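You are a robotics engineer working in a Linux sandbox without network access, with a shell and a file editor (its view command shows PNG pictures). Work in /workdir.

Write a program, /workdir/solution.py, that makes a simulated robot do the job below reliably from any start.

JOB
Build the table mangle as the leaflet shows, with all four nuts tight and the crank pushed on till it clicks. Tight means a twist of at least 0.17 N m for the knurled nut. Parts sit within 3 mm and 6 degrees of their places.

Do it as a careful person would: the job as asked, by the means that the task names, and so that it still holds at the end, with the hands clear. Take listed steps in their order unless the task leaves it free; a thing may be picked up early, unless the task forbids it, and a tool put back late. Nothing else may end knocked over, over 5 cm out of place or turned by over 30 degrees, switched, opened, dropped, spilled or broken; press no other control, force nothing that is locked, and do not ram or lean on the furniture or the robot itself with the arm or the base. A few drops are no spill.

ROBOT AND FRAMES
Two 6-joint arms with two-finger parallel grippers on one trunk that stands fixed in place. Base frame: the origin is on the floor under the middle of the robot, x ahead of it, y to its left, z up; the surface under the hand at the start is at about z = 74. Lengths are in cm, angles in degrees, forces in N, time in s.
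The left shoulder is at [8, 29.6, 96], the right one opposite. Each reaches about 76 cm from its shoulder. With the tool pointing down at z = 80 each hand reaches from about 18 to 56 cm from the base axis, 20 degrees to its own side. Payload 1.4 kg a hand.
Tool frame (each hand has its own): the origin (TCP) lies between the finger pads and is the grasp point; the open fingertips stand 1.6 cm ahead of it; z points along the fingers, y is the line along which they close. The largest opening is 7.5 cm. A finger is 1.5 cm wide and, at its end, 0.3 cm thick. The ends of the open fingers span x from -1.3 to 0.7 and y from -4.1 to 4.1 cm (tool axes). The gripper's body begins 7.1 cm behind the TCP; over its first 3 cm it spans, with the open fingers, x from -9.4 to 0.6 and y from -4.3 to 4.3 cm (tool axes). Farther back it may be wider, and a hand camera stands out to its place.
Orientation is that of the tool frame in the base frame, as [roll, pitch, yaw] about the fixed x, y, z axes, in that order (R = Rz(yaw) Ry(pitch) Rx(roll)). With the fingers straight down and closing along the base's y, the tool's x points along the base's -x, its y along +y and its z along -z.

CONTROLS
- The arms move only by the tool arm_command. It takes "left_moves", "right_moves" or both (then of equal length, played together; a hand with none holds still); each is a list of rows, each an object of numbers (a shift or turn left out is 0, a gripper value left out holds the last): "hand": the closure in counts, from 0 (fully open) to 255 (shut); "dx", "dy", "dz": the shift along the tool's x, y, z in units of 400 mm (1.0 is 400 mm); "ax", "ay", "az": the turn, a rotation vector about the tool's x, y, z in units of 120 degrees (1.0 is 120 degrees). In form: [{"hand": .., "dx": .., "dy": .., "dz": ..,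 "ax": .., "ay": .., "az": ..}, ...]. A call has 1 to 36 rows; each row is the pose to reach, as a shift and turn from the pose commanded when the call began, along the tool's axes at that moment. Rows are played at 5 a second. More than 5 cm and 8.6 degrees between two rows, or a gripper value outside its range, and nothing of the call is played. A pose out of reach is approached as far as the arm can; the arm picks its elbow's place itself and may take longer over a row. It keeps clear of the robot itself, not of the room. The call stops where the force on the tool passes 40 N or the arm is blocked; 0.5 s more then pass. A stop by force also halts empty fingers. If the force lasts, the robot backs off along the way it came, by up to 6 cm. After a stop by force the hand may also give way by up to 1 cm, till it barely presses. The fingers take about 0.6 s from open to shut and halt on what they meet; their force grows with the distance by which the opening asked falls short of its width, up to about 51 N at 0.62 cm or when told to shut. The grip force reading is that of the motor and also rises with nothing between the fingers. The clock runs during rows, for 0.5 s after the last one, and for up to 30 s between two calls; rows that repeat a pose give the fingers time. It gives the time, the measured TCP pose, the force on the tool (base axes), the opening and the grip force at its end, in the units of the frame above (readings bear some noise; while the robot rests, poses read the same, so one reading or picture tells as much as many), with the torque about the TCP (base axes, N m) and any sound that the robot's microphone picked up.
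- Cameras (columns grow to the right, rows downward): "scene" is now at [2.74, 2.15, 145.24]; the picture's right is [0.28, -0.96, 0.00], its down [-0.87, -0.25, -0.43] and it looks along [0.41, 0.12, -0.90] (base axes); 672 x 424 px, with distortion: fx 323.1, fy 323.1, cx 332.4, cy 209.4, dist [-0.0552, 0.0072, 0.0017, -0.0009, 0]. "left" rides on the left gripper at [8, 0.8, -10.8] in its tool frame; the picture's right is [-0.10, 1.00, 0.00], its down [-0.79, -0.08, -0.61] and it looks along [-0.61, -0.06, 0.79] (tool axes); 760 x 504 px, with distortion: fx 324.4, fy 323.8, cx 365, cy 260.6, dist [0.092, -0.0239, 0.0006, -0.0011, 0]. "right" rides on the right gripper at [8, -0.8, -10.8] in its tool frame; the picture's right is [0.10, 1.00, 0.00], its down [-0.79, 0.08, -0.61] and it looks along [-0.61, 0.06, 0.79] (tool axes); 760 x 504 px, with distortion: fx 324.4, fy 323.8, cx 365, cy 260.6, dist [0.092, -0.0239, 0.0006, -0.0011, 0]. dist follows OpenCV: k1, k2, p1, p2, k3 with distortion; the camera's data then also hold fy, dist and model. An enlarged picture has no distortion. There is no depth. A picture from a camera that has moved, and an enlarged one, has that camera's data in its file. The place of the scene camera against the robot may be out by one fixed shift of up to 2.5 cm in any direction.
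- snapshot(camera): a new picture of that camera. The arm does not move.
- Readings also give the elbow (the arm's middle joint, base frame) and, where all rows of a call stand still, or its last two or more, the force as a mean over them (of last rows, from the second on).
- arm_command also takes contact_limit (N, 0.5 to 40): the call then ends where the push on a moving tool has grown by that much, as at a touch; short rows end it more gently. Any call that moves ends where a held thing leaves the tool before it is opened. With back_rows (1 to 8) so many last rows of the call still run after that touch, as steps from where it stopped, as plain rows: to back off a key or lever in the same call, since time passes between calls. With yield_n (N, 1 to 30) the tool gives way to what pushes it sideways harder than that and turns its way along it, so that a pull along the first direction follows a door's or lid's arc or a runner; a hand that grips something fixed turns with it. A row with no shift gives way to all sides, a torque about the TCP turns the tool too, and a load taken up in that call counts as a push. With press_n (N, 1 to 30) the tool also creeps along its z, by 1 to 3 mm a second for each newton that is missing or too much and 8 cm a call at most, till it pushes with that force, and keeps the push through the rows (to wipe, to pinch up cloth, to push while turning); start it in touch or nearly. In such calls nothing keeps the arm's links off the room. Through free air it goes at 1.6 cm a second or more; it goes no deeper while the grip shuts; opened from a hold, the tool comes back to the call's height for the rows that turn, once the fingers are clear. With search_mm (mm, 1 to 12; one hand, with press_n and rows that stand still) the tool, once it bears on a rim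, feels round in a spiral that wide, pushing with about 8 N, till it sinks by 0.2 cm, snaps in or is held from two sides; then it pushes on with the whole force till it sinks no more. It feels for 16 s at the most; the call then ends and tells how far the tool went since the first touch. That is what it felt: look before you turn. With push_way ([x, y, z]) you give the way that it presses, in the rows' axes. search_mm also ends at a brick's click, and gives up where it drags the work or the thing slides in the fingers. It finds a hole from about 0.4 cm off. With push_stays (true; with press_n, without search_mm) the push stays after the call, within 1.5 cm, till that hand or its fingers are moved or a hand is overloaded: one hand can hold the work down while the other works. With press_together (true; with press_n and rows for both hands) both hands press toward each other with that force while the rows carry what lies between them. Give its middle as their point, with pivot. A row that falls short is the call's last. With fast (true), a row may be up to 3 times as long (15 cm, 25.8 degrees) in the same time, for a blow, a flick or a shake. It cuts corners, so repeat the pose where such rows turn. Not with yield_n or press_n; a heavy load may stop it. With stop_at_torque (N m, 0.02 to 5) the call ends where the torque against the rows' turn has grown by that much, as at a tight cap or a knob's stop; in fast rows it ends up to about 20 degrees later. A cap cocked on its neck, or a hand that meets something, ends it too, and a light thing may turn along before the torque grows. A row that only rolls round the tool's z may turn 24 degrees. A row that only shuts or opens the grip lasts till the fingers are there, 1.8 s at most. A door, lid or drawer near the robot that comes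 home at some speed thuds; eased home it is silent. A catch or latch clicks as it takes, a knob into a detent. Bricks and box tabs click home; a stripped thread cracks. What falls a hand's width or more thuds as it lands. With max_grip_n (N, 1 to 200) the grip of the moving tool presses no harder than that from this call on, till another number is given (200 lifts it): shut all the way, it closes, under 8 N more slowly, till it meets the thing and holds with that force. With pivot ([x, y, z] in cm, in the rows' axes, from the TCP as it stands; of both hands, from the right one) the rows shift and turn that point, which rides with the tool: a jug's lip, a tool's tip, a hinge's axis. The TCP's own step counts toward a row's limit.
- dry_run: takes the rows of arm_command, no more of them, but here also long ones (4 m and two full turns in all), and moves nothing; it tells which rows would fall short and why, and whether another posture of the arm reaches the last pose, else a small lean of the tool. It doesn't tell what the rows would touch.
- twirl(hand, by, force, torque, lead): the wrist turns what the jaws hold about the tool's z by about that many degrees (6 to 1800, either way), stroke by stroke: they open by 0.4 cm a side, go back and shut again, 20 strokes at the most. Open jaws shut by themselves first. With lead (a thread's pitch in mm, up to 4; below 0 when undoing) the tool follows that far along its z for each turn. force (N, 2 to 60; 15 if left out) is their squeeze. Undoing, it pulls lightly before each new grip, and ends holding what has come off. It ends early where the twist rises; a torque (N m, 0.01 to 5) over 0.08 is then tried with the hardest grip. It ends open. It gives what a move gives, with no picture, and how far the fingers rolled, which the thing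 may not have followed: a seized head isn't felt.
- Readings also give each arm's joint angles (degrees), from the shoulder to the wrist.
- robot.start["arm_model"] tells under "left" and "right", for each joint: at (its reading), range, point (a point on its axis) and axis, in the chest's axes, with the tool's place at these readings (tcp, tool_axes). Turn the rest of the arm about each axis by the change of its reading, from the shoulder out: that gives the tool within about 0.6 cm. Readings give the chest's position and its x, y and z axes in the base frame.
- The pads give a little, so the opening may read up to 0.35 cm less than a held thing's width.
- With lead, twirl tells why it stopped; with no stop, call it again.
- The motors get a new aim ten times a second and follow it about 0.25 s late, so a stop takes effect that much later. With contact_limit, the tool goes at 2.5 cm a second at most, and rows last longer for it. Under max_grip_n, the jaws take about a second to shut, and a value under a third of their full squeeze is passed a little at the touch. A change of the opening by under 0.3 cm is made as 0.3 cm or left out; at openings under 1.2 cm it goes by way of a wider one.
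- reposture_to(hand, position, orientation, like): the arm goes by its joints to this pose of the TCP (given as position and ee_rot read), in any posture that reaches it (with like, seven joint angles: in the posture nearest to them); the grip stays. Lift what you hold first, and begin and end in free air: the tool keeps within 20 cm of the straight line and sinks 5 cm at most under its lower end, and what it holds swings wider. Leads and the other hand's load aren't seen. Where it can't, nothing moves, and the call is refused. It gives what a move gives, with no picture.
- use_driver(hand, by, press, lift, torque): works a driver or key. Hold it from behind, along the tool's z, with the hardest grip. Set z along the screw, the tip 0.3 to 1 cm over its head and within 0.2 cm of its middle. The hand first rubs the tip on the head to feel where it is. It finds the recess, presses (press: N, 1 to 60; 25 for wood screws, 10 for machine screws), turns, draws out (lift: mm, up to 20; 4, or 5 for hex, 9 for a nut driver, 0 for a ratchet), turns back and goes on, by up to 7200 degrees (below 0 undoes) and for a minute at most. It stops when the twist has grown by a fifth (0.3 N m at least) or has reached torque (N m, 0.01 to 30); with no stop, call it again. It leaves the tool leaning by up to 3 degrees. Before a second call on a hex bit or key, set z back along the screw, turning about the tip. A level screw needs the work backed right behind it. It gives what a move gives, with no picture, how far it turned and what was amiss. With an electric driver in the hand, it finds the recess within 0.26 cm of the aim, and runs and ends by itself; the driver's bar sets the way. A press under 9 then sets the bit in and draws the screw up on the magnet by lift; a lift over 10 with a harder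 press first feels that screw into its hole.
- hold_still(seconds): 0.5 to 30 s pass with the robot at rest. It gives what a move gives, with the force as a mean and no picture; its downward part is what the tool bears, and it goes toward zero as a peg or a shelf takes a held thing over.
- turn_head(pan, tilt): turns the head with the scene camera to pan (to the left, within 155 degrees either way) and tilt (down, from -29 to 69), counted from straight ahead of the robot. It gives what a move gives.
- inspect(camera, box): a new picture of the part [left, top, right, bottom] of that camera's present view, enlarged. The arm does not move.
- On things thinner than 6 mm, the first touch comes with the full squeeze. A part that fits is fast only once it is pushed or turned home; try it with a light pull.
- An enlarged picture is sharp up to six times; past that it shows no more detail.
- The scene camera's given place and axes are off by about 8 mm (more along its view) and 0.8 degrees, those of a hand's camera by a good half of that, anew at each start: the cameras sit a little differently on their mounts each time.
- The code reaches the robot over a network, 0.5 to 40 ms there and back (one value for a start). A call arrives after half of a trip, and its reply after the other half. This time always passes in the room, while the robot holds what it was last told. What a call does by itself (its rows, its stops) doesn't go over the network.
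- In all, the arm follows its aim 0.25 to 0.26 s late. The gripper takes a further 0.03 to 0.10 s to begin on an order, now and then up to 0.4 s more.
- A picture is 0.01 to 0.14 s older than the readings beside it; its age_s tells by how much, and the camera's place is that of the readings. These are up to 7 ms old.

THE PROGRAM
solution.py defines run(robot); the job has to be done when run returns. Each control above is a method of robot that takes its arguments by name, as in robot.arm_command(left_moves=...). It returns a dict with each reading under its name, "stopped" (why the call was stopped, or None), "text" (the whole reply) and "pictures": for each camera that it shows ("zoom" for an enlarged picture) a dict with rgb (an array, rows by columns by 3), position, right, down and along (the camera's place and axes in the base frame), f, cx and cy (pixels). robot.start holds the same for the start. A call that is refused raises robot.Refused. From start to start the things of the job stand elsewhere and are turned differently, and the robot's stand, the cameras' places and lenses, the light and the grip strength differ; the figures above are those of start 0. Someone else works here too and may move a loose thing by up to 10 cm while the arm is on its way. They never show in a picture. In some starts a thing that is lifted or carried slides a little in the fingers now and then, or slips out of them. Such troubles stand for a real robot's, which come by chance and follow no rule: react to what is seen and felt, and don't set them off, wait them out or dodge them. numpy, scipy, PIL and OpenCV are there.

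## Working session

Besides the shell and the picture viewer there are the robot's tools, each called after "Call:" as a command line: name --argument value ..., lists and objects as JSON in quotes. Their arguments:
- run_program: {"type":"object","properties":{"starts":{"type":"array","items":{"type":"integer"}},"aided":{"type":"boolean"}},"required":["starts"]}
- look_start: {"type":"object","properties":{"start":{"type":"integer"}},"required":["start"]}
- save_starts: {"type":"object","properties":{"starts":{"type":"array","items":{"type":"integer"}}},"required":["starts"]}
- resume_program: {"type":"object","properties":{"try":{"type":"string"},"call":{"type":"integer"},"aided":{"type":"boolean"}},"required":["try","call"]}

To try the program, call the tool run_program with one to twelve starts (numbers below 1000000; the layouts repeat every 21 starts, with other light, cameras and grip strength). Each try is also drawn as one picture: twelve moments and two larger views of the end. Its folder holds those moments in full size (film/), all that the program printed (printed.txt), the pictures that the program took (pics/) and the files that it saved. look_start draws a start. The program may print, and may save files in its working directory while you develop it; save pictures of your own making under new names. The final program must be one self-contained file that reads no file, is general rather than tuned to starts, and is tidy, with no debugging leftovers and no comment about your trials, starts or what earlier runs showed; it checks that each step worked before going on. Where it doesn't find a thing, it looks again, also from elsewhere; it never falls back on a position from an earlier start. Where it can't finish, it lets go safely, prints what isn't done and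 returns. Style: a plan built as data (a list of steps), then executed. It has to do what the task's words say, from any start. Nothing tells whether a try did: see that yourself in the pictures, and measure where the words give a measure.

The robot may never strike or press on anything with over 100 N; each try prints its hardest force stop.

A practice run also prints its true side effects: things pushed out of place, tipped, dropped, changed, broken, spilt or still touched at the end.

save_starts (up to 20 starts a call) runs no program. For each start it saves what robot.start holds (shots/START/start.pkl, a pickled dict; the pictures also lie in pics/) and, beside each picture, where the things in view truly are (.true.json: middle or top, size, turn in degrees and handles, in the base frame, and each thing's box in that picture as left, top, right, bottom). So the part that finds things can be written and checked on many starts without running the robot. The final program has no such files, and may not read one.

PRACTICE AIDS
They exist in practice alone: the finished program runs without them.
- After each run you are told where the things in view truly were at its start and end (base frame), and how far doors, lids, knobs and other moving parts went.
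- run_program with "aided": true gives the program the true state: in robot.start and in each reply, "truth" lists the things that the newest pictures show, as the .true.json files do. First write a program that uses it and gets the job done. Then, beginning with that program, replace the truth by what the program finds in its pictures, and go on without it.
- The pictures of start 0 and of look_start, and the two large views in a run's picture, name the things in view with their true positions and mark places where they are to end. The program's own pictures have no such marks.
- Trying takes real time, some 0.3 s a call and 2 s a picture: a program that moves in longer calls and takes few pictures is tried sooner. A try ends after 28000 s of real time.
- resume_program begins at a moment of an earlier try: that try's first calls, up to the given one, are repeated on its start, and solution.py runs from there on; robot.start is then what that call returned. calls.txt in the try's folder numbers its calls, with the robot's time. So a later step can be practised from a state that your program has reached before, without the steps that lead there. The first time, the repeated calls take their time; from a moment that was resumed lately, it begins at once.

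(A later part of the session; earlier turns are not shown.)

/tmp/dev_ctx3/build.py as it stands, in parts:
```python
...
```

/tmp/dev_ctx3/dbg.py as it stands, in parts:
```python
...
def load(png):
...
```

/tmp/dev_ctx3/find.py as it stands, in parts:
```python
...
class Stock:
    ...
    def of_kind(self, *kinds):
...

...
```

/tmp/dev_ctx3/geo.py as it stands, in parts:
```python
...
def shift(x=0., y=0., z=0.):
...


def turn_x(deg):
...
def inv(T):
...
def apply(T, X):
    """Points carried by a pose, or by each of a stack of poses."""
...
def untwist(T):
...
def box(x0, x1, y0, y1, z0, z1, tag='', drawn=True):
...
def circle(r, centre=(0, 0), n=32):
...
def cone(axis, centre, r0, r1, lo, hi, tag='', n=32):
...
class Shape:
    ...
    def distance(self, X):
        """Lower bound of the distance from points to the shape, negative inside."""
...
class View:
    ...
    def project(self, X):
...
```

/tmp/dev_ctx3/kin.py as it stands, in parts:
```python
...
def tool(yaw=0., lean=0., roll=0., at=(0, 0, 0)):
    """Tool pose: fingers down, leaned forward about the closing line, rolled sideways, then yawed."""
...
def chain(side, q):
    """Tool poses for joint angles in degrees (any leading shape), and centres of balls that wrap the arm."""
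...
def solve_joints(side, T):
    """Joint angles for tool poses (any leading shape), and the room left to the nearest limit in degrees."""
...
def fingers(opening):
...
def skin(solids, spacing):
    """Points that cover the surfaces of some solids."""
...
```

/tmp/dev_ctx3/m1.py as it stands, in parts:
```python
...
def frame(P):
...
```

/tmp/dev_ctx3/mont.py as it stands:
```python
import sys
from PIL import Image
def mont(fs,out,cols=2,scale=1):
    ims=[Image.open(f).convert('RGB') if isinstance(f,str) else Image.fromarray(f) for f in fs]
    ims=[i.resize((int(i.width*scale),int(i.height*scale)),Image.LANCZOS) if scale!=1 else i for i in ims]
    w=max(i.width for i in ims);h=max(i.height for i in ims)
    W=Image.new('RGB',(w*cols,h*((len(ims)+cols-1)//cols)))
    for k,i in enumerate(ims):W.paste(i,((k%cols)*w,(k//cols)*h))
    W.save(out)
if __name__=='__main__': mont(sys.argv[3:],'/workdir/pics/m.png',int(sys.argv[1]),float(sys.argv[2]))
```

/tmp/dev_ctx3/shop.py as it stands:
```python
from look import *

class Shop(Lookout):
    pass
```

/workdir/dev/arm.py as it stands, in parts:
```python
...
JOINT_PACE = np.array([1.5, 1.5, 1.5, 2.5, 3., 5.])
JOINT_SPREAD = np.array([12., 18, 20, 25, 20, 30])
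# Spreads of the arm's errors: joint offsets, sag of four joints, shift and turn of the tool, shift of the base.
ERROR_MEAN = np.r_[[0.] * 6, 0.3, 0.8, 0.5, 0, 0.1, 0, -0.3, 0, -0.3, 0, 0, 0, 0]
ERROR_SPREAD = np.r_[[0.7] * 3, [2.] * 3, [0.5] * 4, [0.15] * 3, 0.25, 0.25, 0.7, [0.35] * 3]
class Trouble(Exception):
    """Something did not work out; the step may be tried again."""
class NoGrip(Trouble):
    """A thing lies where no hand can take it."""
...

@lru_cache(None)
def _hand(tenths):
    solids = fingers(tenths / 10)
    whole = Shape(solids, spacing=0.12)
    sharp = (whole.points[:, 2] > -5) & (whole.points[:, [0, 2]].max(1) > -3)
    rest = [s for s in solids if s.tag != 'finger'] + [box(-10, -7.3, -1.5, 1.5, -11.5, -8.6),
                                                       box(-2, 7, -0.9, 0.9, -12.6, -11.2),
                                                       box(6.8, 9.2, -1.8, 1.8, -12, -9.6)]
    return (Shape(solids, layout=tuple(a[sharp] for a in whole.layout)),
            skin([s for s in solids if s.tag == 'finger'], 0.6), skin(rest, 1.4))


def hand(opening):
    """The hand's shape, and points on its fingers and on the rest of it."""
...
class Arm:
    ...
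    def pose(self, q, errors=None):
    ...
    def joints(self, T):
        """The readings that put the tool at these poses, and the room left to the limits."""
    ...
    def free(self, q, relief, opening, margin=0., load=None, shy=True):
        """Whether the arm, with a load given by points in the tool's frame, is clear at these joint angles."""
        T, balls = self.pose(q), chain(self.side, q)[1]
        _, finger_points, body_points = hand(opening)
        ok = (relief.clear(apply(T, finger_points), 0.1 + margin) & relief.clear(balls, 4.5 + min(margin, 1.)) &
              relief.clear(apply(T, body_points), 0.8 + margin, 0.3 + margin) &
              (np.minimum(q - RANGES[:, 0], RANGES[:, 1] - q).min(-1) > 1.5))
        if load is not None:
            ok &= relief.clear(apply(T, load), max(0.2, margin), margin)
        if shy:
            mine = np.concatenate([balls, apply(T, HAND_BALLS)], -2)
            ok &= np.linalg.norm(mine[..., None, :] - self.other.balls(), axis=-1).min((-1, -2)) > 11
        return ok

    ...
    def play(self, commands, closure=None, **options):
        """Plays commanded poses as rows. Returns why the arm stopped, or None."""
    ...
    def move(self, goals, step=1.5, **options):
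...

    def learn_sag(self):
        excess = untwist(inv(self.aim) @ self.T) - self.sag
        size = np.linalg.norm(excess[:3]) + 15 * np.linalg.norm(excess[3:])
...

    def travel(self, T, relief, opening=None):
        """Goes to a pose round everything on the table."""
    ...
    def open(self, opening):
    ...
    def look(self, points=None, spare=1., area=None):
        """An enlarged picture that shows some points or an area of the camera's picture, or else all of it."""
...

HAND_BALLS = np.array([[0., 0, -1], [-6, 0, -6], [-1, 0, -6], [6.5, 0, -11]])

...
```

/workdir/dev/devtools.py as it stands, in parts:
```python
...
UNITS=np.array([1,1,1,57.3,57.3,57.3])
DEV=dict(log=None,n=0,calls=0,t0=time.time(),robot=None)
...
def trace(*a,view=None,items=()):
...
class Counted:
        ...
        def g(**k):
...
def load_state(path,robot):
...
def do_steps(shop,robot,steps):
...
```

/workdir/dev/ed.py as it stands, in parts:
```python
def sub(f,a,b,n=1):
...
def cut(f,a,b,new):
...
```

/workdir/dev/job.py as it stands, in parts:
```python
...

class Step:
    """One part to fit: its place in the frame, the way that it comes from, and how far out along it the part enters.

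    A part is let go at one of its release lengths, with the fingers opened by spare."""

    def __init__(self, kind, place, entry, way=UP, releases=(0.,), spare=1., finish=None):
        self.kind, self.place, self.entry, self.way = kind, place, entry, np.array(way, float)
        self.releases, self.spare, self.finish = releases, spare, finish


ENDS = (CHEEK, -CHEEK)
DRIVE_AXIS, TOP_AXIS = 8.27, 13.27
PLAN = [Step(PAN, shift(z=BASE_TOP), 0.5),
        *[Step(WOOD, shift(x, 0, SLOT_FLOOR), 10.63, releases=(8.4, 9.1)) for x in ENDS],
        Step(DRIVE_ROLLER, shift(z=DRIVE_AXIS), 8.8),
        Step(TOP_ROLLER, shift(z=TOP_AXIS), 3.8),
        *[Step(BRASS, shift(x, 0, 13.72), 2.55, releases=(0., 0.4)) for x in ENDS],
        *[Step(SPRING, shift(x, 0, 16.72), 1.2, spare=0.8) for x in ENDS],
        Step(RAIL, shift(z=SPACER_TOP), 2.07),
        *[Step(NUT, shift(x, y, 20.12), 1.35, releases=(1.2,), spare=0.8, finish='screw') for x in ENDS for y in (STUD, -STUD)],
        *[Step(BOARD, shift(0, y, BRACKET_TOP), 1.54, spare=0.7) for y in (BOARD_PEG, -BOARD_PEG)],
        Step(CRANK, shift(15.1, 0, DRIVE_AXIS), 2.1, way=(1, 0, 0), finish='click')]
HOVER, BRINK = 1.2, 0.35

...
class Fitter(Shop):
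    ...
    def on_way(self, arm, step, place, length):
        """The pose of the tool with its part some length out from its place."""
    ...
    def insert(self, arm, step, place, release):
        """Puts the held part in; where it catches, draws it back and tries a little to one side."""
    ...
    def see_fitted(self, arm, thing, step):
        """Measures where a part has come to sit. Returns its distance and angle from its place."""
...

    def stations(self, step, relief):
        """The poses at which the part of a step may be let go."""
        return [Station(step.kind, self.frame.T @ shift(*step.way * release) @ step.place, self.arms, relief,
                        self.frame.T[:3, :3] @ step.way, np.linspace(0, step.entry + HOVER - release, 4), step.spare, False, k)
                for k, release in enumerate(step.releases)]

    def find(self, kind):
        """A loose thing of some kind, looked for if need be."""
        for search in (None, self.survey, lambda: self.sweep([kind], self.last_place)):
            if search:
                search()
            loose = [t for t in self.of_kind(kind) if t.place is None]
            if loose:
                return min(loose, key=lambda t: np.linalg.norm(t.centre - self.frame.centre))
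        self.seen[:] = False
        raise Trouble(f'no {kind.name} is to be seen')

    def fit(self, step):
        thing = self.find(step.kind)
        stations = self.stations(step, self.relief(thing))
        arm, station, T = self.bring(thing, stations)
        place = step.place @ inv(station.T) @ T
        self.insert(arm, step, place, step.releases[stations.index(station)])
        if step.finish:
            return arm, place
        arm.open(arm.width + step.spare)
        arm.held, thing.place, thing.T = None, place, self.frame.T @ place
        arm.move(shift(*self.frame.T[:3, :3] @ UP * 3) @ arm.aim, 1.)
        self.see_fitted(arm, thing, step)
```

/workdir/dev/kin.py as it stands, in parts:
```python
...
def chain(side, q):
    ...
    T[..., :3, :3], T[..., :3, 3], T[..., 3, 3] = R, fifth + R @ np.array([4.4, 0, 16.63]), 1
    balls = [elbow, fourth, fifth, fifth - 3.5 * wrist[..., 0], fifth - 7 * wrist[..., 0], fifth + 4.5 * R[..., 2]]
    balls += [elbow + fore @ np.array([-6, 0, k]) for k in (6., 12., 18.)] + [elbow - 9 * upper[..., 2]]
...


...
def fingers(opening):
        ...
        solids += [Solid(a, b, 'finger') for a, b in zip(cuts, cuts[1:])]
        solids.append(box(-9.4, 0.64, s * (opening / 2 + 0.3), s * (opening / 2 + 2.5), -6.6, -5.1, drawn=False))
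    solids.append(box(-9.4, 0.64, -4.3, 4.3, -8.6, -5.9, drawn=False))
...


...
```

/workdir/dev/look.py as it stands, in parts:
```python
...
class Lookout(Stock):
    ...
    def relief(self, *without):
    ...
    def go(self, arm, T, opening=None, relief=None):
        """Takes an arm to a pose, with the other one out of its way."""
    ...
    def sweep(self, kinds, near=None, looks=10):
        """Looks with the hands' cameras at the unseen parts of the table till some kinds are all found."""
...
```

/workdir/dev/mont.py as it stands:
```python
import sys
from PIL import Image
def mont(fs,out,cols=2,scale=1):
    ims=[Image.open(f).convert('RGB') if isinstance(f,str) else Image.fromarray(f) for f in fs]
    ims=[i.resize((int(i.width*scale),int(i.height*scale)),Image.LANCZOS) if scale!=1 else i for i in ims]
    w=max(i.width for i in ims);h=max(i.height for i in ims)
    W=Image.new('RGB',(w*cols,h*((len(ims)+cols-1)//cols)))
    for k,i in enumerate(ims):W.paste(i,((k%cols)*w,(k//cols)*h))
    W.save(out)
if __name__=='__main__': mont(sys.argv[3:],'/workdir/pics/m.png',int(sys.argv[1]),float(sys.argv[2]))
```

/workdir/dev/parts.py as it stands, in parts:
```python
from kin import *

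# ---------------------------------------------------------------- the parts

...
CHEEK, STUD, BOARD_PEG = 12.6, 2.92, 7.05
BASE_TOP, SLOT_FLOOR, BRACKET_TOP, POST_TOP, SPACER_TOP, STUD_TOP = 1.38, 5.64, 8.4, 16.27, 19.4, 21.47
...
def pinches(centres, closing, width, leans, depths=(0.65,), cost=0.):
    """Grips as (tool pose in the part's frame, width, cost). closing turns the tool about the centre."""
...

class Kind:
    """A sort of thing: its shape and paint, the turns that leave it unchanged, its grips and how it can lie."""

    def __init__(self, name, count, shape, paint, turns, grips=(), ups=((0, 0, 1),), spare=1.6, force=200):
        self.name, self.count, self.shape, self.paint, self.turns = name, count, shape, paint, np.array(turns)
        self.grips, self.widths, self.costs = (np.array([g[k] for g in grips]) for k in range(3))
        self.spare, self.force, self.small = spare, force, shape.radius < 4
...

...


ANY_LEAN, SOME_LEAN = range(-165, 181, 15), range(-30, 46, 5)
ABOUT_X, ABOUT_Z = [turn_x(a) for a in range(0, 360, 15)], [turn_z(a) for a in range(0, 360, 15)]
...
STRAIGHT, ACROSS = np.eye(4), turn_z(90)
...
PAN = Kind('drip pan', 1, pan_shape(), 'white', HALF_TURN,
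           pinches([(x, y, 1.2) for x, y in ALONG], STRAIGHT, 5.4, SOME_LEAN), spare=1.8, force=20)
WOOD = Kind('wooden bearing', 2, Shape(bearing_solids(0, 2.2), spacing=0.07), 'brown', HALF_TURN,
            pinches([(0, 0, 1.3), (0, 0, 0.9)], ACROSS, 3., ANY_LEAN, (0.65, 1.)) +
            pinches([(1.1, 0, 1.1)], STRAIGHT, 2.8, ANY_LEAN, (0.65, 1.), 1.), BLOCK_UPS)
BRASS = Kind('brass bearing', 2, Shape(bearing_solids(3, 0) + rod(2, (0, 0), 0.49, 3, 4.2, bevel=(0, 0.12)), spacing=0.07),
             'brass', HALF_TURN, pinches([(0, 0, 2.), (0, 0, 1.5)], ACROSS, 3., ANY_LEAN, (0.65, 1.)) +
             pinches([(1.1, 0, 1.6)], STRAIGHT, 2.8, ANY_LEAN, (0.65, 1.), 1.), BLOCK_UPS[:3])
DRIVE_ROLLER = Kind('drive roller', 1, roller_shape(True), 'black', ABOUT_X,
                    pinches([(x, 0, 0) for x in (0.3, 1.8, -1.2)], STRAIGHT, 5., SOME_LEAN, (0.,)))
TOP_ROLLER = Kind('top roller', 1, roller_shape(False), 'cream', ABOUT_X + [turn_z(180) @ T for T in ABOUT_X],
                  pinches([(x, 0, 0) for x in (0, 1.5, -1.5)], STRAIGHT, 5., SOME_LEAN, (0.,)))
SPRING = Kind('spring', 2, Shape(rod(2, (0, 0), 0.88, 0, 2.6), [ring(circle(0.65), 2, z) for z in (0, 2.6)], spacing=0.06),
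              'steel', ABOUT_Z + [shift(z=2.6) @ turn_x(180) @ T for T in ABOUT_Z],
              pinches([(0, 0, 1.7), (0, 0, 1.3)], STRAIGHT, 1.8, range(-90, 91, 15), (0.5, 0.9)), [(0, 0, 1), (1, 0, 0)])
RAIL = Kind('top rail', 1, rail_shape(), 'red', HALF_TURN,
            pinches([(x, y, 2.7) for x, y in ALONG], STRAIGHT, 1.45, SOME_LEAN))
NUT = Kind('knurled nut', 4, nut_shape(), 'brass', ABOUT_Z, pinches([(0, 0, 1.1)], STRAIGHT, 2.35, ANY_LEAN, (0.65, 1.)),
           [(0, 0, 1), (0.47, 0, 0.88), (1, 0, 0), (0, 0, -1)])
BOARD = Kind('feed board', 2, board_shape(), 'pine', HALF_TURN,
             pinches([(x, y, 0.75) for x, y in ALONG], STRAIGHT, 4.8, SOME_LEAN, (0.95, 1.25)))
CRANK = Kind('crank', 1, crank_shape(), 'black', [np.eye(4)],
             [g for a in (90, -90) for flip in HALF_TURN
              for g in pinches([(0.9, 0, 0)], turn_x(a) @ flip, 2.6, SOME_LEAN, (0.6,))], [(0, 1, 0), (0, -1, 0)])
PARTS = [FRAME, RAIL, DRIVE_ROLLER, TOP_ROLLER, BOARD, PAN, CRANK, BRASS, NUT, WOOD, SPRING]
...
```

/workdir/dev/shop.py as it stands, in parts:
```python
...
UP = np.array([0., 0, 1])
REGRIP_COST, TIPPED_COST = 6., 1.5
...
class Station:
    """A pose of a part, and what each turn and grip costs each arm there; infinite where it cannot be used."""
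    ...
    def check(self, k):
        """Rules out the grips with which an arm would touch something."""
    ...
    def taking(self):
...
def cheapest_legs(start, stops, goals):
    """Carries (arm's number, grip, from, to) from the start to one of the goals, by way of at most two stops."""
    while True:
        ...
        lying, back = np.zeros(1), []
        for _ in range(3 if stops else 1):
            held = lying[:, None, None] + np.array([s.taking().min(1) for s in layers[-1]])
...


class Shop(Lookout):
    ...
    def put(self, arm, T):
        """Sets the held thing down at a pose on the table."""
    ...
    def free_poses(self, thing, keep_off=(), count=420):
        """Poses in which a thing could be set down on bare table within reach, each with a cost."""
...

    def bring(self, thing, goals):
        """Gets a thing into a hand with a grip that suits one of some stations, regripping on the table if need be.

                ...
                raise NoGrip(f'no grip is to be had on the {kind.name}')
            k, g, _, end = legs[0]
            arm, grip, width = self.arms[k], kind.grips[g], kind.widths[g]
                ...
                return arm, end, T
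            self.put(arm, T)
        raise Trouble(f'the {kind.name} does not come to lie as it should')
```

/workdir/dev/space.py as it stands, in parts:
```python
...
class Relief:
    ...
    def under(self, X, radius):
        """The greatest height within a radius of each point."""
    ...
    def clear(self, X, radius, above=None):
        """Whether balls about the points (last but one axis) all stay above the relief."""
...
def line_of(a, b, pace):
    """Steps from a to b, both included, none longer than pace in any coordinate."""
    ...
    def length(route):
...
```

View /workdir/runs/020_start8/film/10_246s.png

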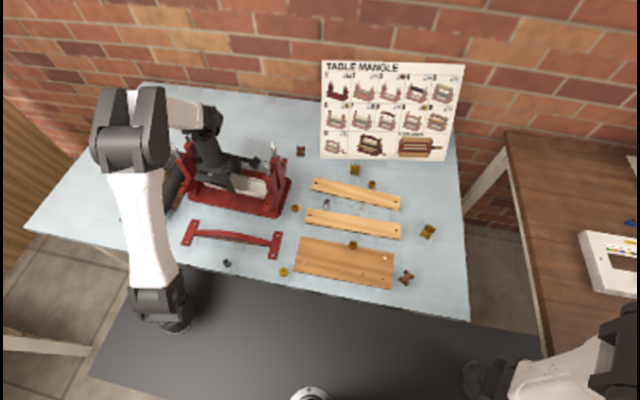

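```bash
cd /workdir/dev; cat > e5.py <<'E'
from devtools import *
@guarded
def run(robot):
    shop=load_state('020_start8/state_0.pkl',robot);L,R=shop.arms
    shop.go(L,tool(20,0,0,(33,12,84)),4.)
    best=None
    for n,T in enumerate([tool(100,50,0,(36,-12,98)),tool(60,45,0,(20,-8,100))]):
        trace(R.joints(T))
        R.travel(T,shop.relief(),7.5)
        balls=chain('left',L.q)[1]
        v=R.look(balls[1:6],7);img=v.rgb.copy()
        for b in balls:
            Y=apply(inv(v.T),b);uv=v.project(b[None])[0]
            cv2.circle(img,tuple(int(a) for a in uv),int(3*v.f/np.linalg.norm(Y)),(0,255,0),1)
        for u in v.project(apply(L.T,hand(4)[2])): cv2.circle(img,tuple(int(a) for a in u),1,(255,0,0),-1)
        cv2.imwrite('w%d.png'%n,img[...,::-1])
E
python3 build.py e5
```

```text
2200 lines
```

Call:
resume_program --try "020_start8" --call 140 --aided true

```text
start 8: the program ran to its end; ended at 262 s after 0 calls; force stops 0; side effects: none; picture: runs/021_start8/film.png
truly, at the start (base frame, cm): mangle frame middle [45.2, 33.2, 84.7], turned -92.0 degrees; drip pan middle [35.7, 79.3, 75.0], turned -73.0 degrees; drive roller middle [42.4, 53.1, 77.4], turned 90.0 degrees; top roller middle [41.0, 61.8, 77.4], turned -90.0 degrees; wooden bearing middle [63.8, 18.1, 75.1], turned -170.0 degrees; brass bearing middle [41.4, -24.0, 76.1], turned 152.0 degrees; coil spring middle [45.2, 5.8, 75.3], turned 93.0 degrees; feed board middle [40.3, -2.7, 74.6], turned -90.0 degrees; wooden bearing middle [27.1, -18.4, 75.1], turned -32.0 degrees; brass bearing middle [59.1, -0.9, 76.1], turned -85.0 degrees; coil spring middle [21.8, 28.4, 75.3], turned -90.0 degrees; feed board middle [50.8, -2.1, 74.6], turned -95.0 degrees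; top rail middle [29.1, 29.9, 75.9], turned -87.0 degrees; knurled nut middle [55.0, -6.9, 74.8], turned 68.0 degrees; knurled nut middle [41.8, 14.7, 74.8], turned -166.0 degrees; knurled nut middle [22.5, 13.1, 74.8], turned 1.0 degrees
truly, at the end (base frame, cm): mangle frame middle [45.2, 33.2, 84.7], turned -92.0 degrees; drip pan middle [45.2, 33.2, 76.6], turned 88.0 degrees; drive roller middle [42.4, 53.1, 77.4], turned 90.0 degrees; top roller middle [41.0, 61.8, 77.4], turned -90.0 degrees; wooden bearing middle [63.8, 18.1, 75.1], turned -170.0 degrees; brass bearing middle [41.4, -24.0, 76.1], turned 152.0 degrees; coil spring middle [45.2, 5.8, 75.3], turned 93.0 degrees; feed board middle [40.3, -2.7, 74.6], turned -90.0 degrees; wooden bearing middle [27.1, -18.4, 75.1], turned -32.0 degrees; brass bearing middle [59.1, -0.9, 76.1], turned -85.0 degrees; coil spring middle [21.8, 28.4, 75.3], turned -90.0 degrees; feed board middle [50.8, -2.1, 74.6], turned -95.0 degrees; top rail middle [29.1, 29.9, 75.9], turned -87.0 degrees; knurled nut middle [55.0, -6.9, 74.8], turned 68.0 degrees; knurled nut middle [41.8, 14.7, 74.8], turned -166.0 degrees; knurled nut middle [22.5, 13.1, 74.8], turned 1.0 degrees
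```

```bash
cd /workdir/dev; ../L; rm -f ../pics/m.png; python3 mont.py 2 1 ../runs/021*/w?.png
```

```text
c140 Traceback (most recent call last):
  File "solution.py", line 2152, in run
    try: f(robot)
         ~^^^^^^^
  File "solution.py", line 2188, in run
    shop.go(L,tool(20,0,0,(33,12,84)),4.)
    ~~~~~~~^^^^^^^^^^^^^^^^^^^^^^^^^^^^^^
  File "solution.py", line 1492, in go
    arm.travel(T, relief or self.relief(), opening)
    ~~~~~~~~~~^^^^^^^^^^^^^^^^^^^^^^^^^^^^^^^^^^^^^
  File "solution.py", line 995, in travel
    raise Trouble(f'no free way for the {self.side} arm')
<run_path>.Trouble: no free way for the left arm

c140 END real=181Traceback (most recent call last):
  File "/workdir/dev/mont.py", line 10, in <module>
    if __name__=='__main__': mont(sys.argv[3:],'/workdir/pics/m.png',int(sys.argv[1]),float(sys.argv[2]))
                             ~~~~^^^^^^^^^^^^^^^^^^^^^^^^^^^^^^^^^^^^^^^^^^^^^^^^^^^^^^^^^^^^^^^^^^^^^^^^
  File "/workdir/dev/mont.py", line 4, in mont
    ims=[Image.open(f).convert('RGB') if isinstance(f,str) else Image.fromarray(f) for f in fs]
         ~~~~~~~~~~^^^
    fp = builtins.open(filename, "rb")
FileNotFoundError: [Errno 2] No such file or directory: '../runs/021*/w?.png'
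```

View /workdir/pics/m.png

```text
The path /workdir/pics/m.png does not exist. Please provide a valid path.
```

```bash
cd /workdir/dev; cat > d3.py <<'E'
from devtools import *
class R: start={}
DEV['log']=open('/dev/stdout','w')
shop=load_state('020_start8/state_0.pkl',R());L,Rr=shop.arms
def explain(arm,q,rel,op):
    T=arm.pose(q);_,fp,bp=hand(op);X=apply(T,fp);B=apply(T,bp);b=chain(arm.side,q)[1]
    d=X[...,2]-0.1-rel.under(X,0.1);e=B[...,2]-.3-rel.under(B,.8);g=b[:,2]-4.5-rel.under(b,4.5)
    print('q',q,'finger %.2f'%d.min(),fp[d.argmin()],'body %.2f'%e.min(),bp[e.argmin()],'balls',g)
rel=shop.relief()
explain(L,L.q,rel,7.2)
explain(L,L.joints(tool(20,0,0,(33,12,84)))[0],rel,7.2)
E
python3 d3.py
```

```text
q [-12.74  38.88  95.43  45.91  86.1   73.38] finger 2.83 [-0.39 -3.85  1.45] body 7.44 [-9.4  -3.15 -5.9 ] balls [34.3  22.04 14.64 14.65  9.66 10.15 34.61 32.73 26.58 20.05]
q [ 27.86  24.01 107.58  45.7   88.7   45.5 ] finger 6.85 [-7.91  5.94 -5.1 ] body -4.34 [-9.4  6.1 -5.1] balls [30.61 28.24 20.85 21.01 20.14 16.35 39.04 35.52 25.96  8.39]
```

```bash
cd /workdir/dev; sed -i 's/tool(20,0,0,(33,12,84))/tool(-10,0,0,(30,6,84))/' e5.py; cat >> d3.py <<'E'
explain(L,L.joints(tool(-10,0,0,(30,6,84)))[0],rel,7.2)
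for T in [tool(100,50,0,(36,-12,98)),tool(60,45,0,(20,-10,103)),tool(95,60,0,(40,-12,96))]: print(Rr.joints(T));explain(Rr,Rr.joints(T)[0],rel,7.5)
E
python3 d3.py | tail -7; python3 build.py e5
```

```text
q [ 41.23  28.69 100.39  48.22  88.75  28.87] finger 7.44 [0.27 3.8  1.47] body 13.64 [-9.4  6.1 -5.1] balls [29.66 28.71 21.32 21.48 21.65 16.82 39.94 36.17 32.95 21.76]
(array([ 14.19,  11.08,  97.34,  65.53,  38.75, -78.93]), np.float64(22.474217076233145))
q [ 14.19  11.08  97.34  65.53  38.75 -78.93] finger 21.32 [ 0.64 -4.    1.45] body 18.67 [ 9.2 -1.8 -9.6] balls [18.41 37.21 29.85 30.22 31.78 28.26 36.21 43.18 41.28  9.58]
(array([ 50.55, -35.9 , 125.64,  45.09,  82.29,  -2.77]), np.float64(42.9116214627609))
q [ 50.55 -35.9  125.64  45.09  82.29  -2.77] finger 17.73 [ 0.64  4.33 -0.4 ] body 17.98 [ 9.2 -1.8 -9.6] balls [27.88 34.   28.78 31.26 33.74 25.63 19.91 19.94 19.97  6.59]
(array([  9.09,  17.72,  97.91,  55.89,  28.84, -76.99]), np.float64(26.83850230143765))
q [  9.09  17.72  97.91  55.89  28.84 -76.99] finger 20.62 [ 0.64 -4.    1.45] body 14.38 [ 9.2 -0.6 -9.6] balls [31.65 33.3  25.99 26.5  31.17 23.84 45.46 42.87 37.32  9.07]
2200 lines
```

Call:
resume_program --try "020_start8" --call 140

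```text
start 8: the program ran to its end; ended at 278 s after 6 calls; force stops 0; side effects: none; picture: runs/022_start8/film.png
truly, at the start (base frame, cm): mangle frame middle [45.2, 33.2, 84.7], turned -92.0 degrees; drip pan middle [35.7, 79.3, 75.0], turned -73.0 degrees; drive roller middle [42.4, 53.1, 77.4], turned 90.0 degrees; top roller middle [41.0, 61.8, 77.4], turned -90.0 degrees; wooden bearing middle [63.8, 18.1, 75.1], turned -170.0 degrees; brass bearing middle [41.4, -24.0, 76.1], turned 152.0 degrees; coil spring middle [45.2, 5.8, 75.3], turned 93.0 degrees; feed board middle [40.3, -2.7, 74.6], turned -90.0 degrees; wooden bearing middle [27.1, -18.4, 75.1], turned -32.0 degrees; brass bearing middle [59.1, -0.9, 76.1], turned -85.0 degrees; coil spring middle [21.8, 28.4, 75.3], turned -90.0 degrees; feed board middle [50.8, -2.1, 74.6], turned -95.0 degrees; top rail middle [29.1, 29.9, 75.9], turned -87.0 degrees; knurled nut middle [55.0, -6.9, 74.8], turned 68.0 degrees; knurled nut middle [41.8, 14.7, 74.8], turned -166.0 degrees; knurled nut middle [22.5, 13.1, 74.8], turned 1.0 degrees
truly, at the end (base frame, cm): mangle frame middle [45.2, 33.2, 84.7], turned -92.0 degrees; drip pan middle [45.2, 33.2, 76.6], turned 88.0 degrees; drive roller middle [42.4, 53.1, 77.4], turned 90.0 degrees; top roller middle [41.0, 61.8, 77.4], turned -90.0 degrees; wooden bearing middle [63.8, 18.1, 75.1], turned -170.0 degrees; coil spring middle [45.2, 5.8, 75.3], turned 93.0 degrees; feed board middle [40.3, -2.7, 74.6], turned -90.0 degrees; brass bearing middle [59.1, -0.9, 76.1], turned -85.0 degrees; coil spring middle [21.8, 28.4, 75.3], turned -90.0 degrees; feed board middle [50.8, -2.1, 74.6], turned -95.0 degrees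; top rail middle [29.1, 29.9, 75.9], turned -87.0 degrees; knurled nut middle [55.0, -6.9, 74.8], turned 68.0 degrees; knurled nut middle [41.8, 14.7, 74.8], turned -166.0 degrees; knurled nut middle [22.5, 13.1, 74.8], turned 1.0 degrees; knurled nut middle [33.2, -3.6, 75.7], turned 79.0 degrees; crank middle [63.6, 73.8, 75.3], turned -65.0 degrees
```

```bash
cd /workdir/dev; ../L; rm -f ../pics/m.png; python3 mont.py 2 1 ../runs/022*/w?.png
```

```text
c141 ([14.19 11.08 97.34 65.53 38.75 -78.93] 22.47)
c144 ([54.54 -33.30 131.57 36.34 85.09 .07] 43.43)
c146 END real=12
```

View /workdir/pics/m.png

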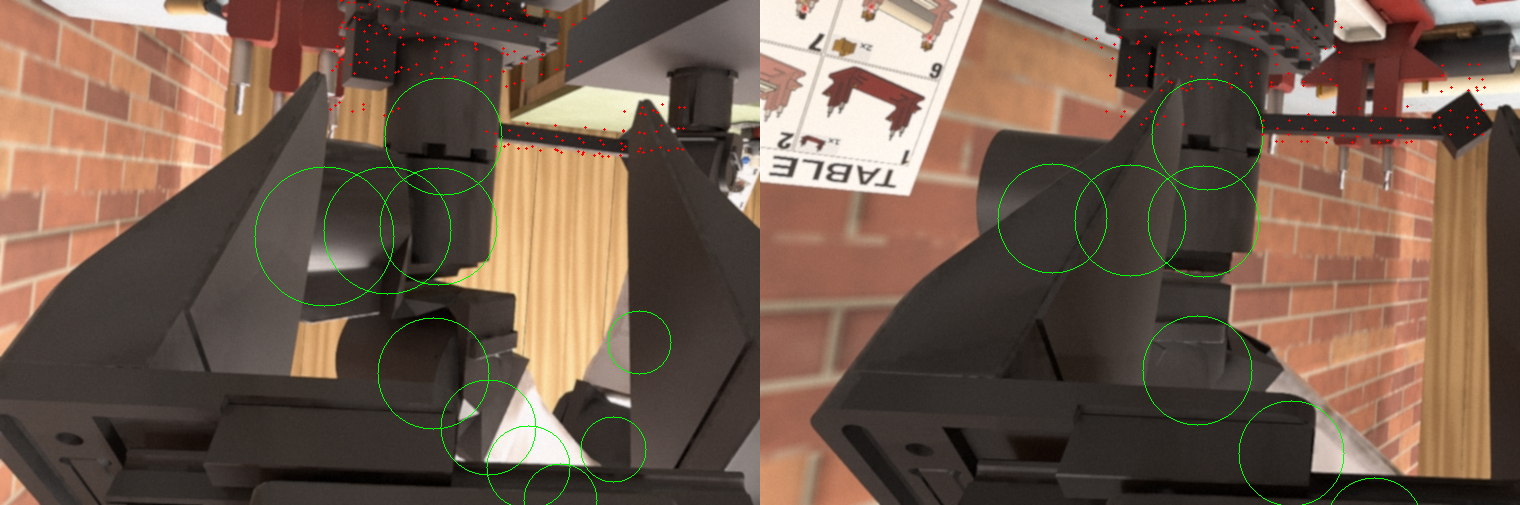

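```bash
cd /workdir/dev; sed -n 146,181p see.py; sed -n 200,222p see.py; cat ed.py build.py; python3 - <<'E'
import pickle
r=pickle.load(open('/workdir/shots/8/start.pkl','rb'));print(r.keys())
E
```

```text
    def candidates(self, kind, spots, tolerance, count, rests=None):
        """The poses of a kind, standing on some spots, whose outline and paint agree best with the picture."""
        view, shape, found = self.view, kind.shape, []
        paint = np.where(self.hidden, 0.55, self.paint(kind.paint)).astype(np.float32)
        solids = [s for s in shape.solids if s.tag not in ('shaft', 'handle', 'stud', 'spacer', 'peg')]
        rng = np.random.default_rng(0)
        weights = np.array([np.prod(np.sort(np.ptp(s.corners, axis=0))[1:]) for s in solids])
        inner = np.array([0.3 * s.corners.mean(0) + 0.7 * rng.dirichlet(np.full(len(s.corners), 0.1)) @ s.corners
                          for s in rng.choice(solids, 24, p=weights / weights.sum())])
        patches = np.unique(np.floor(spots[:, :2] / max(10, shape.radius)), axis=0, return_inverse=True)[1].ravel()
        for rest in rests or kind.rests:
            for yaw in kind.yaws(rest, min(20., math.degrees(1.6 * tolerance / shape.radius))):
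                R = turn_z(yaw) @ rest
                share = lookup(paint, view.project(spots[:, None] + apply(R, inner))).mean(1)
                for patch in np.unique(patches[share > 0.5]):
                    k = np.nonzero((share > 0.5) & (patches == patch))[0]
                    middle = spots[k].mean(0)
                    index = shape.outline(apply(inv(R), self.eye - middle))[0]
                    index = index[np.linspace(0, len(index) - 1, 70).astype(int)]
                    points = apply(R, shape.points[index])
                    step = view.project(middle + points + 0.05 * shape.tangents[index] @ R[:3, :3].T) - view.project(middle + points)
                    direction = np.round(np.arctan2(step[:, 0], -step[:, 1]) * 8 / np.pi).astype(int) % 8
                    ij = np.clip(view.project(spots[k, None] + points).round(), 0, view.size - 1).astype(int)
                    edges = self.ridges(tolerance * self.scale(spots.mean(0)))[direction, ij[..., 1], ij[..., 0]] / 255
                    score = np.where(self.hidden[ij[..., 1], ij[..., 0]], 0.4, edges).mean(1) * (0.5 + share[k] / 2)
                    if kind.small:
                        uv = view.project(middle + points)
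                        rays = circle(1, n=16)
                        rim = uv[np.argmax(uv @ rays.T, 0)] + rays * 0.45 * self.scale(middle) - view.project(middle)
                        score *= 1 - 0.8 * lookup(paint, view.project(spots[k, None]) + rim).mean(1)
                    found += [(score[i], shift(*spots[k[i]]) @ R) for i in np.argsort(-score)[:1 if kind.small else 2]]
        chosen = []
        for _, T in sorted(found, key=lambda f: -f[0]):
            if len(chosen) < count and not any(likeness(kind, T, U) < 3.5 * tolerance for U in chosen):
                chosen.append(T)
        return chosen
    def best(self, kind, spots, tolerance, count, rests=None, height=0.1, tilt=0.5):
        """Things of a kind that may stand on some spots, the likeliest first."""
        things = []
        for T in self.candidates(kind, spots, tolerance, count, rests):
            hold = stiffness((1 + height, 1 + height, height), (tilt, tilt, 10), pose(T[:3, :3].T, kind.shape.centre))
            fine = max(0.04, 1.1 / self.scale(T[:3, 3]))
            T = best_fit([self.view], kind.shape, [T], hold, tolerance * 0.7, fine=fine)[1]
            score, shown = self.agreement(kind, T, fine)
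            things.append(Thing(kind, T, score * min(1., 0.4 + shown) if shown > 0.25 else 0.))
        return sorted(things, key=lambda t: -t.score)

    def blobs(self, paint):
        """Places where a patch of some paint stands that may be a small part."""
        mask = self.paint(paint) & ~self.hidden
        mask = cv2.morphologyEx(cv2.morphologyEx(mask.astype(np.uint8), cv2.MORPH_CLOSE, disc(2)), cv2.MORPH_OPEN, disc(2.5))
        depth = cv2.GaussianBlur(cv2.distanceTransform(mask, cv2.DIST_L2, 3), (0, 0), 2)
        peaks = np.argwhere((depth == cv2.dilate(depth, disc(8))) & (depth > 2))
        peaks = peaks[np.argsort(-depth[tuple(peaks.T)])]
        out = []
        for (v, u), point in zip(peaks, self.view.on_plane(peaks[:, ::-1], TABLE + 1.3)):
            if 0.22 < depth[v, u] / self.scale(point) < 2 and all(np.linalg.norm(point - other) > 1.9 for other in out):
                out.append(point)
        return out[:14]
def sub(f,a,b,n=1):
    f='/workdir/dev/'+f;s=open(f).read();assert a in s,(f,a);open(f,'w').write(s.replace(a,b) if n==0 else s.replace(a,b,n))
def cut(f,a,b,new):
    f='/workdir/dev/'+f;s=open(f).read();i=s.index(a);j=s.index(b,i+1) if b else len(s);open(f,'w').write(s[:i]+new+s[j:])
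import re,sys
MODS='geo kin parts space arm see find look shop job'.split()
def build(tail=None,final=False):
    imports=[];body=[]
    import os
    for m in [m for m in MODS if os.path.exists(f'/workdir/dev/{m}.py')]+([] if final else ['devtools'])+([tail] if tail else []):
        for l in open(f'/workdir/dev/{m}.py').read().rstrip().split('\n')+['','']:
            if re.match(r'from (%s|devtools) import \*'%'|'.join(MODS),l): continue
            if re.match(r'(import|from) \w',l):
                if l not in imports: imports.append(l)
                continue
            if final and l.rstrip().endswith('#DEV'): continue
            body.append(l)
    imports.sort(key=lambda l:(l.split()[1].split('.')[0] in('cv2','numpy','scipy'),l.startswith('from'),l))
    doc=open('/workdir/dev/doc.txt').read() if final else ''
    s=doc+'\n'.join(imports)+'\n\n'+'\n'.join(body).rstrip()+'\n'
    s=re.sub(r'\n{4,}','\n\n\n',s)
    compile(s,'solution.py','exec');open('/workdir/solution.py','w').write(s);print(len(s.split('\n')),'lines')
if __name__=='__main__': build(None if sys.argv[1]=='final' else sys.argv[1],sys.argv[1]=='final')
dict_keys(['stopped', 'text', 't', 'left_position', 'left_ee_rot', 'left_wrist_force', 'left_torque', 'left_width', 'left_finger_force', 'left_joint angles', 'left_elbow', 'right_position', 'right_ee_rot', 'right_wrist_force', 'right_torque', 'right_width', 'right_finger_force', 'right_joint angles', 'right_elbow', 'chest position', 'chest axes', 'head pan, tilt', 'pictures', 'arm_model'])
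```

```bash
cd /workdir/dev; cat > /tmp/e.py <<'E'
from ed import *
sub('kin.py',", fifth - 7 * wrist[..., 0], fifth + 4.5 * R[..., 2]]",", fifth - 7 * wrist[..., 0]]")
sub('kin.py',"-6.6, -5.1, drawn=False))","-6.6, -5.1, 'finger', False))")
sub('arm.py',"box(6.8, 9.2, -1.8, 1.8, -12, -9.6)]","box(6.8, 9.2, -1.8, 1.8, -12, -9.6),\n                                                       cone(2, (-4.4, 0), 2.8, 2.8, -14, -8.6, n=12)]")
sub('arm.py',"relief.clear(balls, 4.5 + min(margin, 1.))","relief.clear(balls, 4.2 + min(margin, 1.))")
sub('arm.py',"HAND_BALLS = np.array([[0., 0, -1], [-6, 0, -6], [-1, 0, -6], [6.5, 0, -11]])","HAND_BALLS = np.array([[0., 0, -1], [-6, 0, -6], [-1, 0, -6], [6.5, 0, -11], [-4.4, 0, -12]])")
sub('arm.py',"JOINT_SPREAD = np.array([12., 18, 20, 25, 20, 30])\n","JOINT_SPREAD = np.array([12., 18, 20, 25, 20, 30])\nJOINT_STIFFNESS = np.array([320., 320, 320, 15, 15, 10])\n")
sub('arm.py',"    def learn_sag(self):",'''    def strain(self, T, force):
        """How far the joints give, in degrees, when the tool pushes with some force at a pose."""
        q = self.joints(T)[0]
        levers = (chain(self.side, q + np.eye(6) / 2)[0] - chain(self.side, q - np.eye(6) / 2)[0])[:, :3, 3]
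        return np.degrees(np.degrees(levers @ force) / 100 / JOINT_STIFFNESS)

    def push(self, T, *forces):
        """Holds the tool at a pose while it pushes with one force after another. Returns why it stopped, or None."""
        q = self.joints(T)[0]
        stops = [solve_joints(self.side, self.commanded)[0]] + [q + self.strain(T, force) for force in forces]
        rows = np.vstack([line_of(a, b, (0.3, 0.3, 0.3, 2, 2, 2))[1:] for a, b in zip(stops, stops[1:])] + [stops[-1]] * 2)
        return self.play(chain(self.side, rows)[0])

    def learn_sag(self):''')
sub('parts.py',"""        self.grips, self.widths""","""        grips = [g for g in grips if shape.distance(apply(g[0], finger_skin(g[1] + 0.4))).min() > 0]
        self.grips, self.widths""")
sub('parts.py',"class Kind:",'''@lru_cache(None)
def finger_skin(opening):
    return skin([s for s in fingers(opening) if s.tag == 'finger'], 0.6)


class Kind:''')
sub('parts.py',"from kin import *\n","from kin import *\nfrom functools import lru_cache\n")
sub('arm.py',"skin([s for s in solids if s.tag == 'finger'], 0.6), skin(rest, 1.4))","finger_skin(tenths / 10), skin(rest, 1.4))")
sub('parts.py',"pinches([(0, 0, 2.), (0, 0, 1.5)], ACROSS, 3., ANY_LEAN, (0.65, 1.))","pinches([(0, 0, 2.), (0, 0, 2.4), (0, 0, 1.5)], ACROSS, 3., ANY_LEAN, (0.65, 1.))")
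sub('parts.py',"pinches([(0.9, 0, 0)], turn_x(a) @ flip, 2.6, SOME_LEAN, (0.6,))]","pinches([(x, 0, -5.7) for x in (6.2, 5, 8)], turn_x(a) @ flip, 2.3, SOME_LEAN, (0.6,))]")
cut('job.py','class Step:','HOVER, BRINK','''class Step:
    """One part to fit: its place in the frame, the way that it comes from, and how far out along it the part enters.

    A part is let go at one of its release lengths, with the fingers opened by spare, in any of its free turns."""

    def __init__(self, kind, place, entry, way=UP, releases=(0.,), spare=1., push=0., turns=(np.eye(4),), finish='leave'):
        self.kind, self.place, self.entry, self.way = kind, place, entry, np.array(way, float)
        self.releases, self.spare, self.push, self.turns, self.finish = releases, spare, push, turns, finish


ENDS = (CHEEK, -CHEEK)
DRIVE_AXIS, TOP_AXIS = 8.27, 13.27
PLAN = [Step(PAN, shift(z=BASE_TOP), 0.5, push=16.),
        *[Step(WOOD, shift(x, 0, SLOT_FLOOR), 10.63, releases=(8.4, 9.1)) for x in ENDS],
        Step(DRIVE_ROLLER, shift(z=DRIVE_AXIS), 8.8),
        Step(TOP_ROLLER, shift(z=TOP_AXIS), 3.8),
        *[Step(BRASS, shift(x, 0, 13.72), 2.55, releases=(0.6, 1.2)) for x in ENDS],
        *[Step(SPRING, shift(x, 0, 16.72), 1.2, spare=0.8) for x in ENDS],
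        Step(RAIL, shift(z=SPACER_TOP), 2.07),
        *[Step(NUT, shift(x, y, 20.12), 1.35, releases=(1.2,), spare=0.8, finish='screw') for x in ENDS for y in (STUD, -STUD)],
        *[Step(BOARD, shift(0, y, BRACKET_TOP), 1.54, releases=(0., 0.7), spare=0.7) for y in (BOARD_PEG, -BOARD_PEG)],
        Step(CRANK, shift(15.1, 0, DRIVE_AXIS), 2.1, way=(1, 0, 0), turns=ABOUT_X, finish='click')]
''')
cut('job.py','    def stations(self',None,'''    def stations(self, step, relief):
        """The poses at which the part of a step may be let go, each with its release length."""
        way = self.frame.T[:3, :3] @ step.way
        return {Station(step.kind, self.frame.T @ shift(*step.way * release) @ step.place @ turn, self.arms, relief,
                        way, np.linspace(0, step.entry + HOVER - release, 4), step.spare, False, k): release
                for k, release in enumerate(step.releases) for turn in step.turns}

    def find(self, kind):
        """The loose things of some kind, looked for if need be."""
        for search in (None, self.survey, lambda: self.sweep([kind], self.last_place)):
            if search:
                search()
            loose = [t for t in self.of_kind(kind) if t.place is None]
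            if loose:
                return loose
        self.seen[:] = False
        raise Trouble(f'no {kind.name} is to be seen')

    def leave(self, arm, step, place):
        thing = arm.held
        if step.push:
            T = self.on_way(arm, step, place, 0)
            arm.push(T, -step.push * UP)
            trace('pushed', untwist(inv(self.frame.T @ place) @ arm.T @ arm.in_hand) * UNITS, np.array(arm['wrist_force']))  #DEV
            arm.push(T, 0 * UP)
        arm.open(arm.width + step.spare)
        arm.held, thing.place, thing.T = None, place, self.frame.T @ place
        arm.move(shift(*self.frame.T[:3, :3] @ UP * 3) @ arm.aim, 1.)
        self.see_fitted(arm, thing, step)

    def screw(self, arm, step, place):
        pass

    def click(self, arm, step, place):
        pass

    def fit(self, step):
        things = self.find(step.kind)
        stations = self.stations(step, self.relief(*things))
        arm, station, T = self.bring(things, list(stations))
        release = stations[station]
        place = shift(*-step.way * release) @ inv(self.frame.T) @ T
        self.insert(arm, step, place, release)
        getattr(self, step.finish)(arm, step, place)
        return arm, place
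''')
cut('shop.py','    def bring(self',"            k, g, _, end = legs[0]",'''    def legs_for(self, things, goals):
        """The thing that is best got to one of some stations, and its carries."""
        starts = [Station(t.kind, t.T, self.arms, self.relief(t)) for t in things]
        ways = [cheapest_legs(start, [], goals) for start in starts]
        for k, (thing, start) in enumerate(zip(things, starts)):
            if min(cost for _, cost in ways) > REGRIP_COST + 1 and np.isfinite(start.taking()).any():
                stops = [Station(thing.kind, T, self.arms, start.relief, cost=c) for c, T in self.free_poses(thing)]
                ways[k] = cheapest_legs(start, stops, goals)
        k = int(np.argmin([cost for _, cost in ways]))
        if ways[k][0] is None:
            raise NoGrip(f'no grip is to be had on the {things[0].kind.name}')
        return things[k], starts[k], *ways[k]

    def bring(self, things, goals):
        """Gets one of some things into a hand with a grip that suits one of some stations, regripping if need be.

        Returns the arm, the station and the pose that the thing is to have there."""
        kind = things[0].kind
        for _ in range(4):
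            thing, start, legs, cost = self.legs_for(things, goals)
''')
sub('shop.py',"            self.put(arm, T)\n","            self.put(arm, T)\n            things = [thing]\n")
E
PYTHONPATH=. python3 /tmp/e.py; cat > d1.py <<'E'
from devtools import *
class R: start={}
DEV['log']=open('/dev/stdout','w')
print([(k.name,len(k.grips)) for k in PARTS])
shop=load_state('020_start8/state_0.pkl',R())
for i in range(1,17):
    step=PLAN[i];t0=time.time()
    things=shop.find(step.kind)
    st=shop.stations(step,shop.relief(*things))
    try:
        thing,start,legs,cost=shop.legs_for(things,list(st));print(i,step.kind.name,thing.centre,len(legs),'%.1f'%cost,[l[0] for l in legs],st[legs[-1][3]],'%.1fs'%(time.time()-t0))
    except NoGrip as e:
        thing=things[0]
        for s in st:
            for k in (0,1): s.check(k)
        print(i,e,sum(np.isfinite(s.costs).sum((1,2)) for s in st))
    T=shop.frame.T@step.place;thing.T=T;thing.place=step.place
E
python3 d1.py
```

```text
[('frame', 189), ('top rail', 80), ('drive roller', 48), ('top roller', 48), ('feed board', 160), ('drip pan', 80), ('crank', 180), ('brass bearing', 192), ('knurled nut', 48), ('wooden bearing', 144), ('spring', 52)]
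1 wooden bearing [ 26.63 -18.58  75.03] 3 29.7 [np.int64(1), np.int64(0), np.int64(0)] 8.4 3.6s
2 no grip is to be had on the wooden bearing [16  0]
3 drive roller [41.23 53.37 77.39] 1 0.1 [np.int64(0)] 0.0 0.6s
4 top roller [39.72 62.12 77.4 ] 1 0.1 [np.int64(0)] 0.0 0.4s
5 brass bearing [58.26 -0.64 76.03] 1 8.0 [np.int64(0)] 0.6 2.0s
6 brass bearing [ 40.91 -23.91  76.05] 2 10.6 [np.int64(1), np.int64(0)] 0.6 1.1s
7 spring [44.37  5.87 75.29] 1 0.9 [np.int64(0)] 0.0 1.0s
8 spring [20.78 28.38 75.29] 1 1.5 [np.int64(0)] 0.0 0.5s
9 top rail [28.04 29.93 75.88] 1 1.9 [np.int64(0)] 0.0 0.4s
10 knurled nut [21.68 12.89 74.78] 1 1.2 [np.int64(0)] 1.2 0.9s
11 knurled nut [40.92 14.79 74.79] 1 1.8 [np.int64(0)] 1.2 0.6s
12 knurled nut [54.18 -6.64 75.03] 1 3.7 [np.int64(0)] 1.2 0.5s
13 no grip is to be had on the knurled nut [89  0]
14 feed board [39.61 -2.65 74.56] 1 2.2 [np.int64(0)] 0.7 0.8s
15 feed board [50.11 -1.91 74.55] 1 4.7 [np.int64(0)] 0.7 0.5s
16 no grip is to be had on the crank [76  0]
```

```bash
cd /workdir/dev; cat > /tmp/e.py <<'E'
from ed import *
sub('shop.py','range(3 if stops else 1)','range(4 if stops else 1)')
sub('shop.py','at most two stops','at most three stops')
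sub('shop.py','        for _ in range(4):\n            thing, start','        for _ in range(7):\n            thing, start')
E
PYTHONPATH=. python3 /tmp/e.py; python3 d1.py | sed -n 2,3p; cat > e5.py <<'E'
from devtools import *
@guarded
def run(robot):
    shop=load_state('020_start8/state_map.pkl',robot);L,R=shop.arms
    do_steps(shop,robot,range(10))
E
python3 build.py e5
```

```text
1 wooden bearing [ 26.63 -18.58  75.03] 3 29.7 [np.int64(1), np.int64(0), np.int64(0)] 8.4 5.8s
2 wooden bearing [62.74 18.39 75.04] 4 42.6 [np.int64(0), np.int64(1), np.int64(0), np.int64(0)] 8.4 3.1s
2233 lines
```

Call:
resume_program --try "020_start8" --call 90 --aided true

```text
start 8: the program ran to its end; ended at 394 s after 96 calls; force stops 0; side effects: none; picture: runs/023_start8/film.png
truly, at the start (base frame, cm): mangle frame middle [45.2, 33.2, 84.7], turned -92.0 degrees; drip pan middle [35.7, 79.3, 75.0], turned -73.0 degrees; drive roller middle [42.4, 53.1, 77.4], turned 90.0 degrees; top roller middle [41.0, 61.8, 77.4], turned -90.0 degrees; wooden bearing middle [63.8, 18.1, 75.1], turned -170.0 degrees; brass bearing middle [41.4, -24.0, 76.1], turned 152.0 degrees; coil spring middle [45.2, 5.8, 75.3], turned 93.0 degrees; feed board middle [40.3, -2.7, 74.6], turned -90.0 degrees; wooden bearing middle [27.1, -18.4, 75.1], turned -32.0 degrees; brass bearing middle [59.1, -0.9, 76.1], turned -85.0 degrees; coil spring middle [21.8, 28.4, 75.3], turned -90.0 degrees; feed board middle [50.8, -2.1, 74.6], turned -95.0 degrees; top rail middle [29.1, 29.9, 75.9], turned -87.0 degrees; knurled nut middle [55.0, -6.9, 74.8], turned 68.0 degrees; knurled nut middle [41.8, 14.7, 74.8], turned -166.0 degrees; knurled nut middle [22.5,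 13.1, 74.8], turned 1.0 degrees
truly, at the end (base frame, cm): mangle frame middle [45.2, 33.2, 84.7], turned -92.0 degrees; drip pan middle [45.2, 33.2, 76.4], turned 88.0 degrees; drive roller middle [42.4, 53.1, 77.4], turned 90.0 degrees; top roller middle [41.0, 61.8, 77.4], turned -90.0 degrees; wooden bearing middle [63.8, 18.1, 75.1], turned -170.0 degrees; brass bearing middle [41.4, -24.0, 76.1], turned 152.0 degrees; coil spring middle [45.2, 5.8, 75.3], turned 93.0 degrees; feed board middle [40.3, -2.7, 74.6], turned -90.0 degrees; wooden bearing middle [29.3, -22.3, 75.4], turned -154.0 degrees; brass bearing middle [59.1, -0.9, 76.1], turned -85.0 degrees; coil spring middle [21.8, 28.4, 75.3], turned -90.0 degrees; feed board middle [50.8, -2.1, 74.6], turned -95.0 degrees; top rail middle [29.1, 29.9, 75.9], turned -87.0 degrees; knurled nut middle [55.0, -6.9, 74.8], turned 68.0 degrees; knurled nut middle [41.8, 14.7, 74.8], turned -166.0 degrees; knurled nut middle [22.5, 13.1, 74.8], turned 1.0 degrees
```

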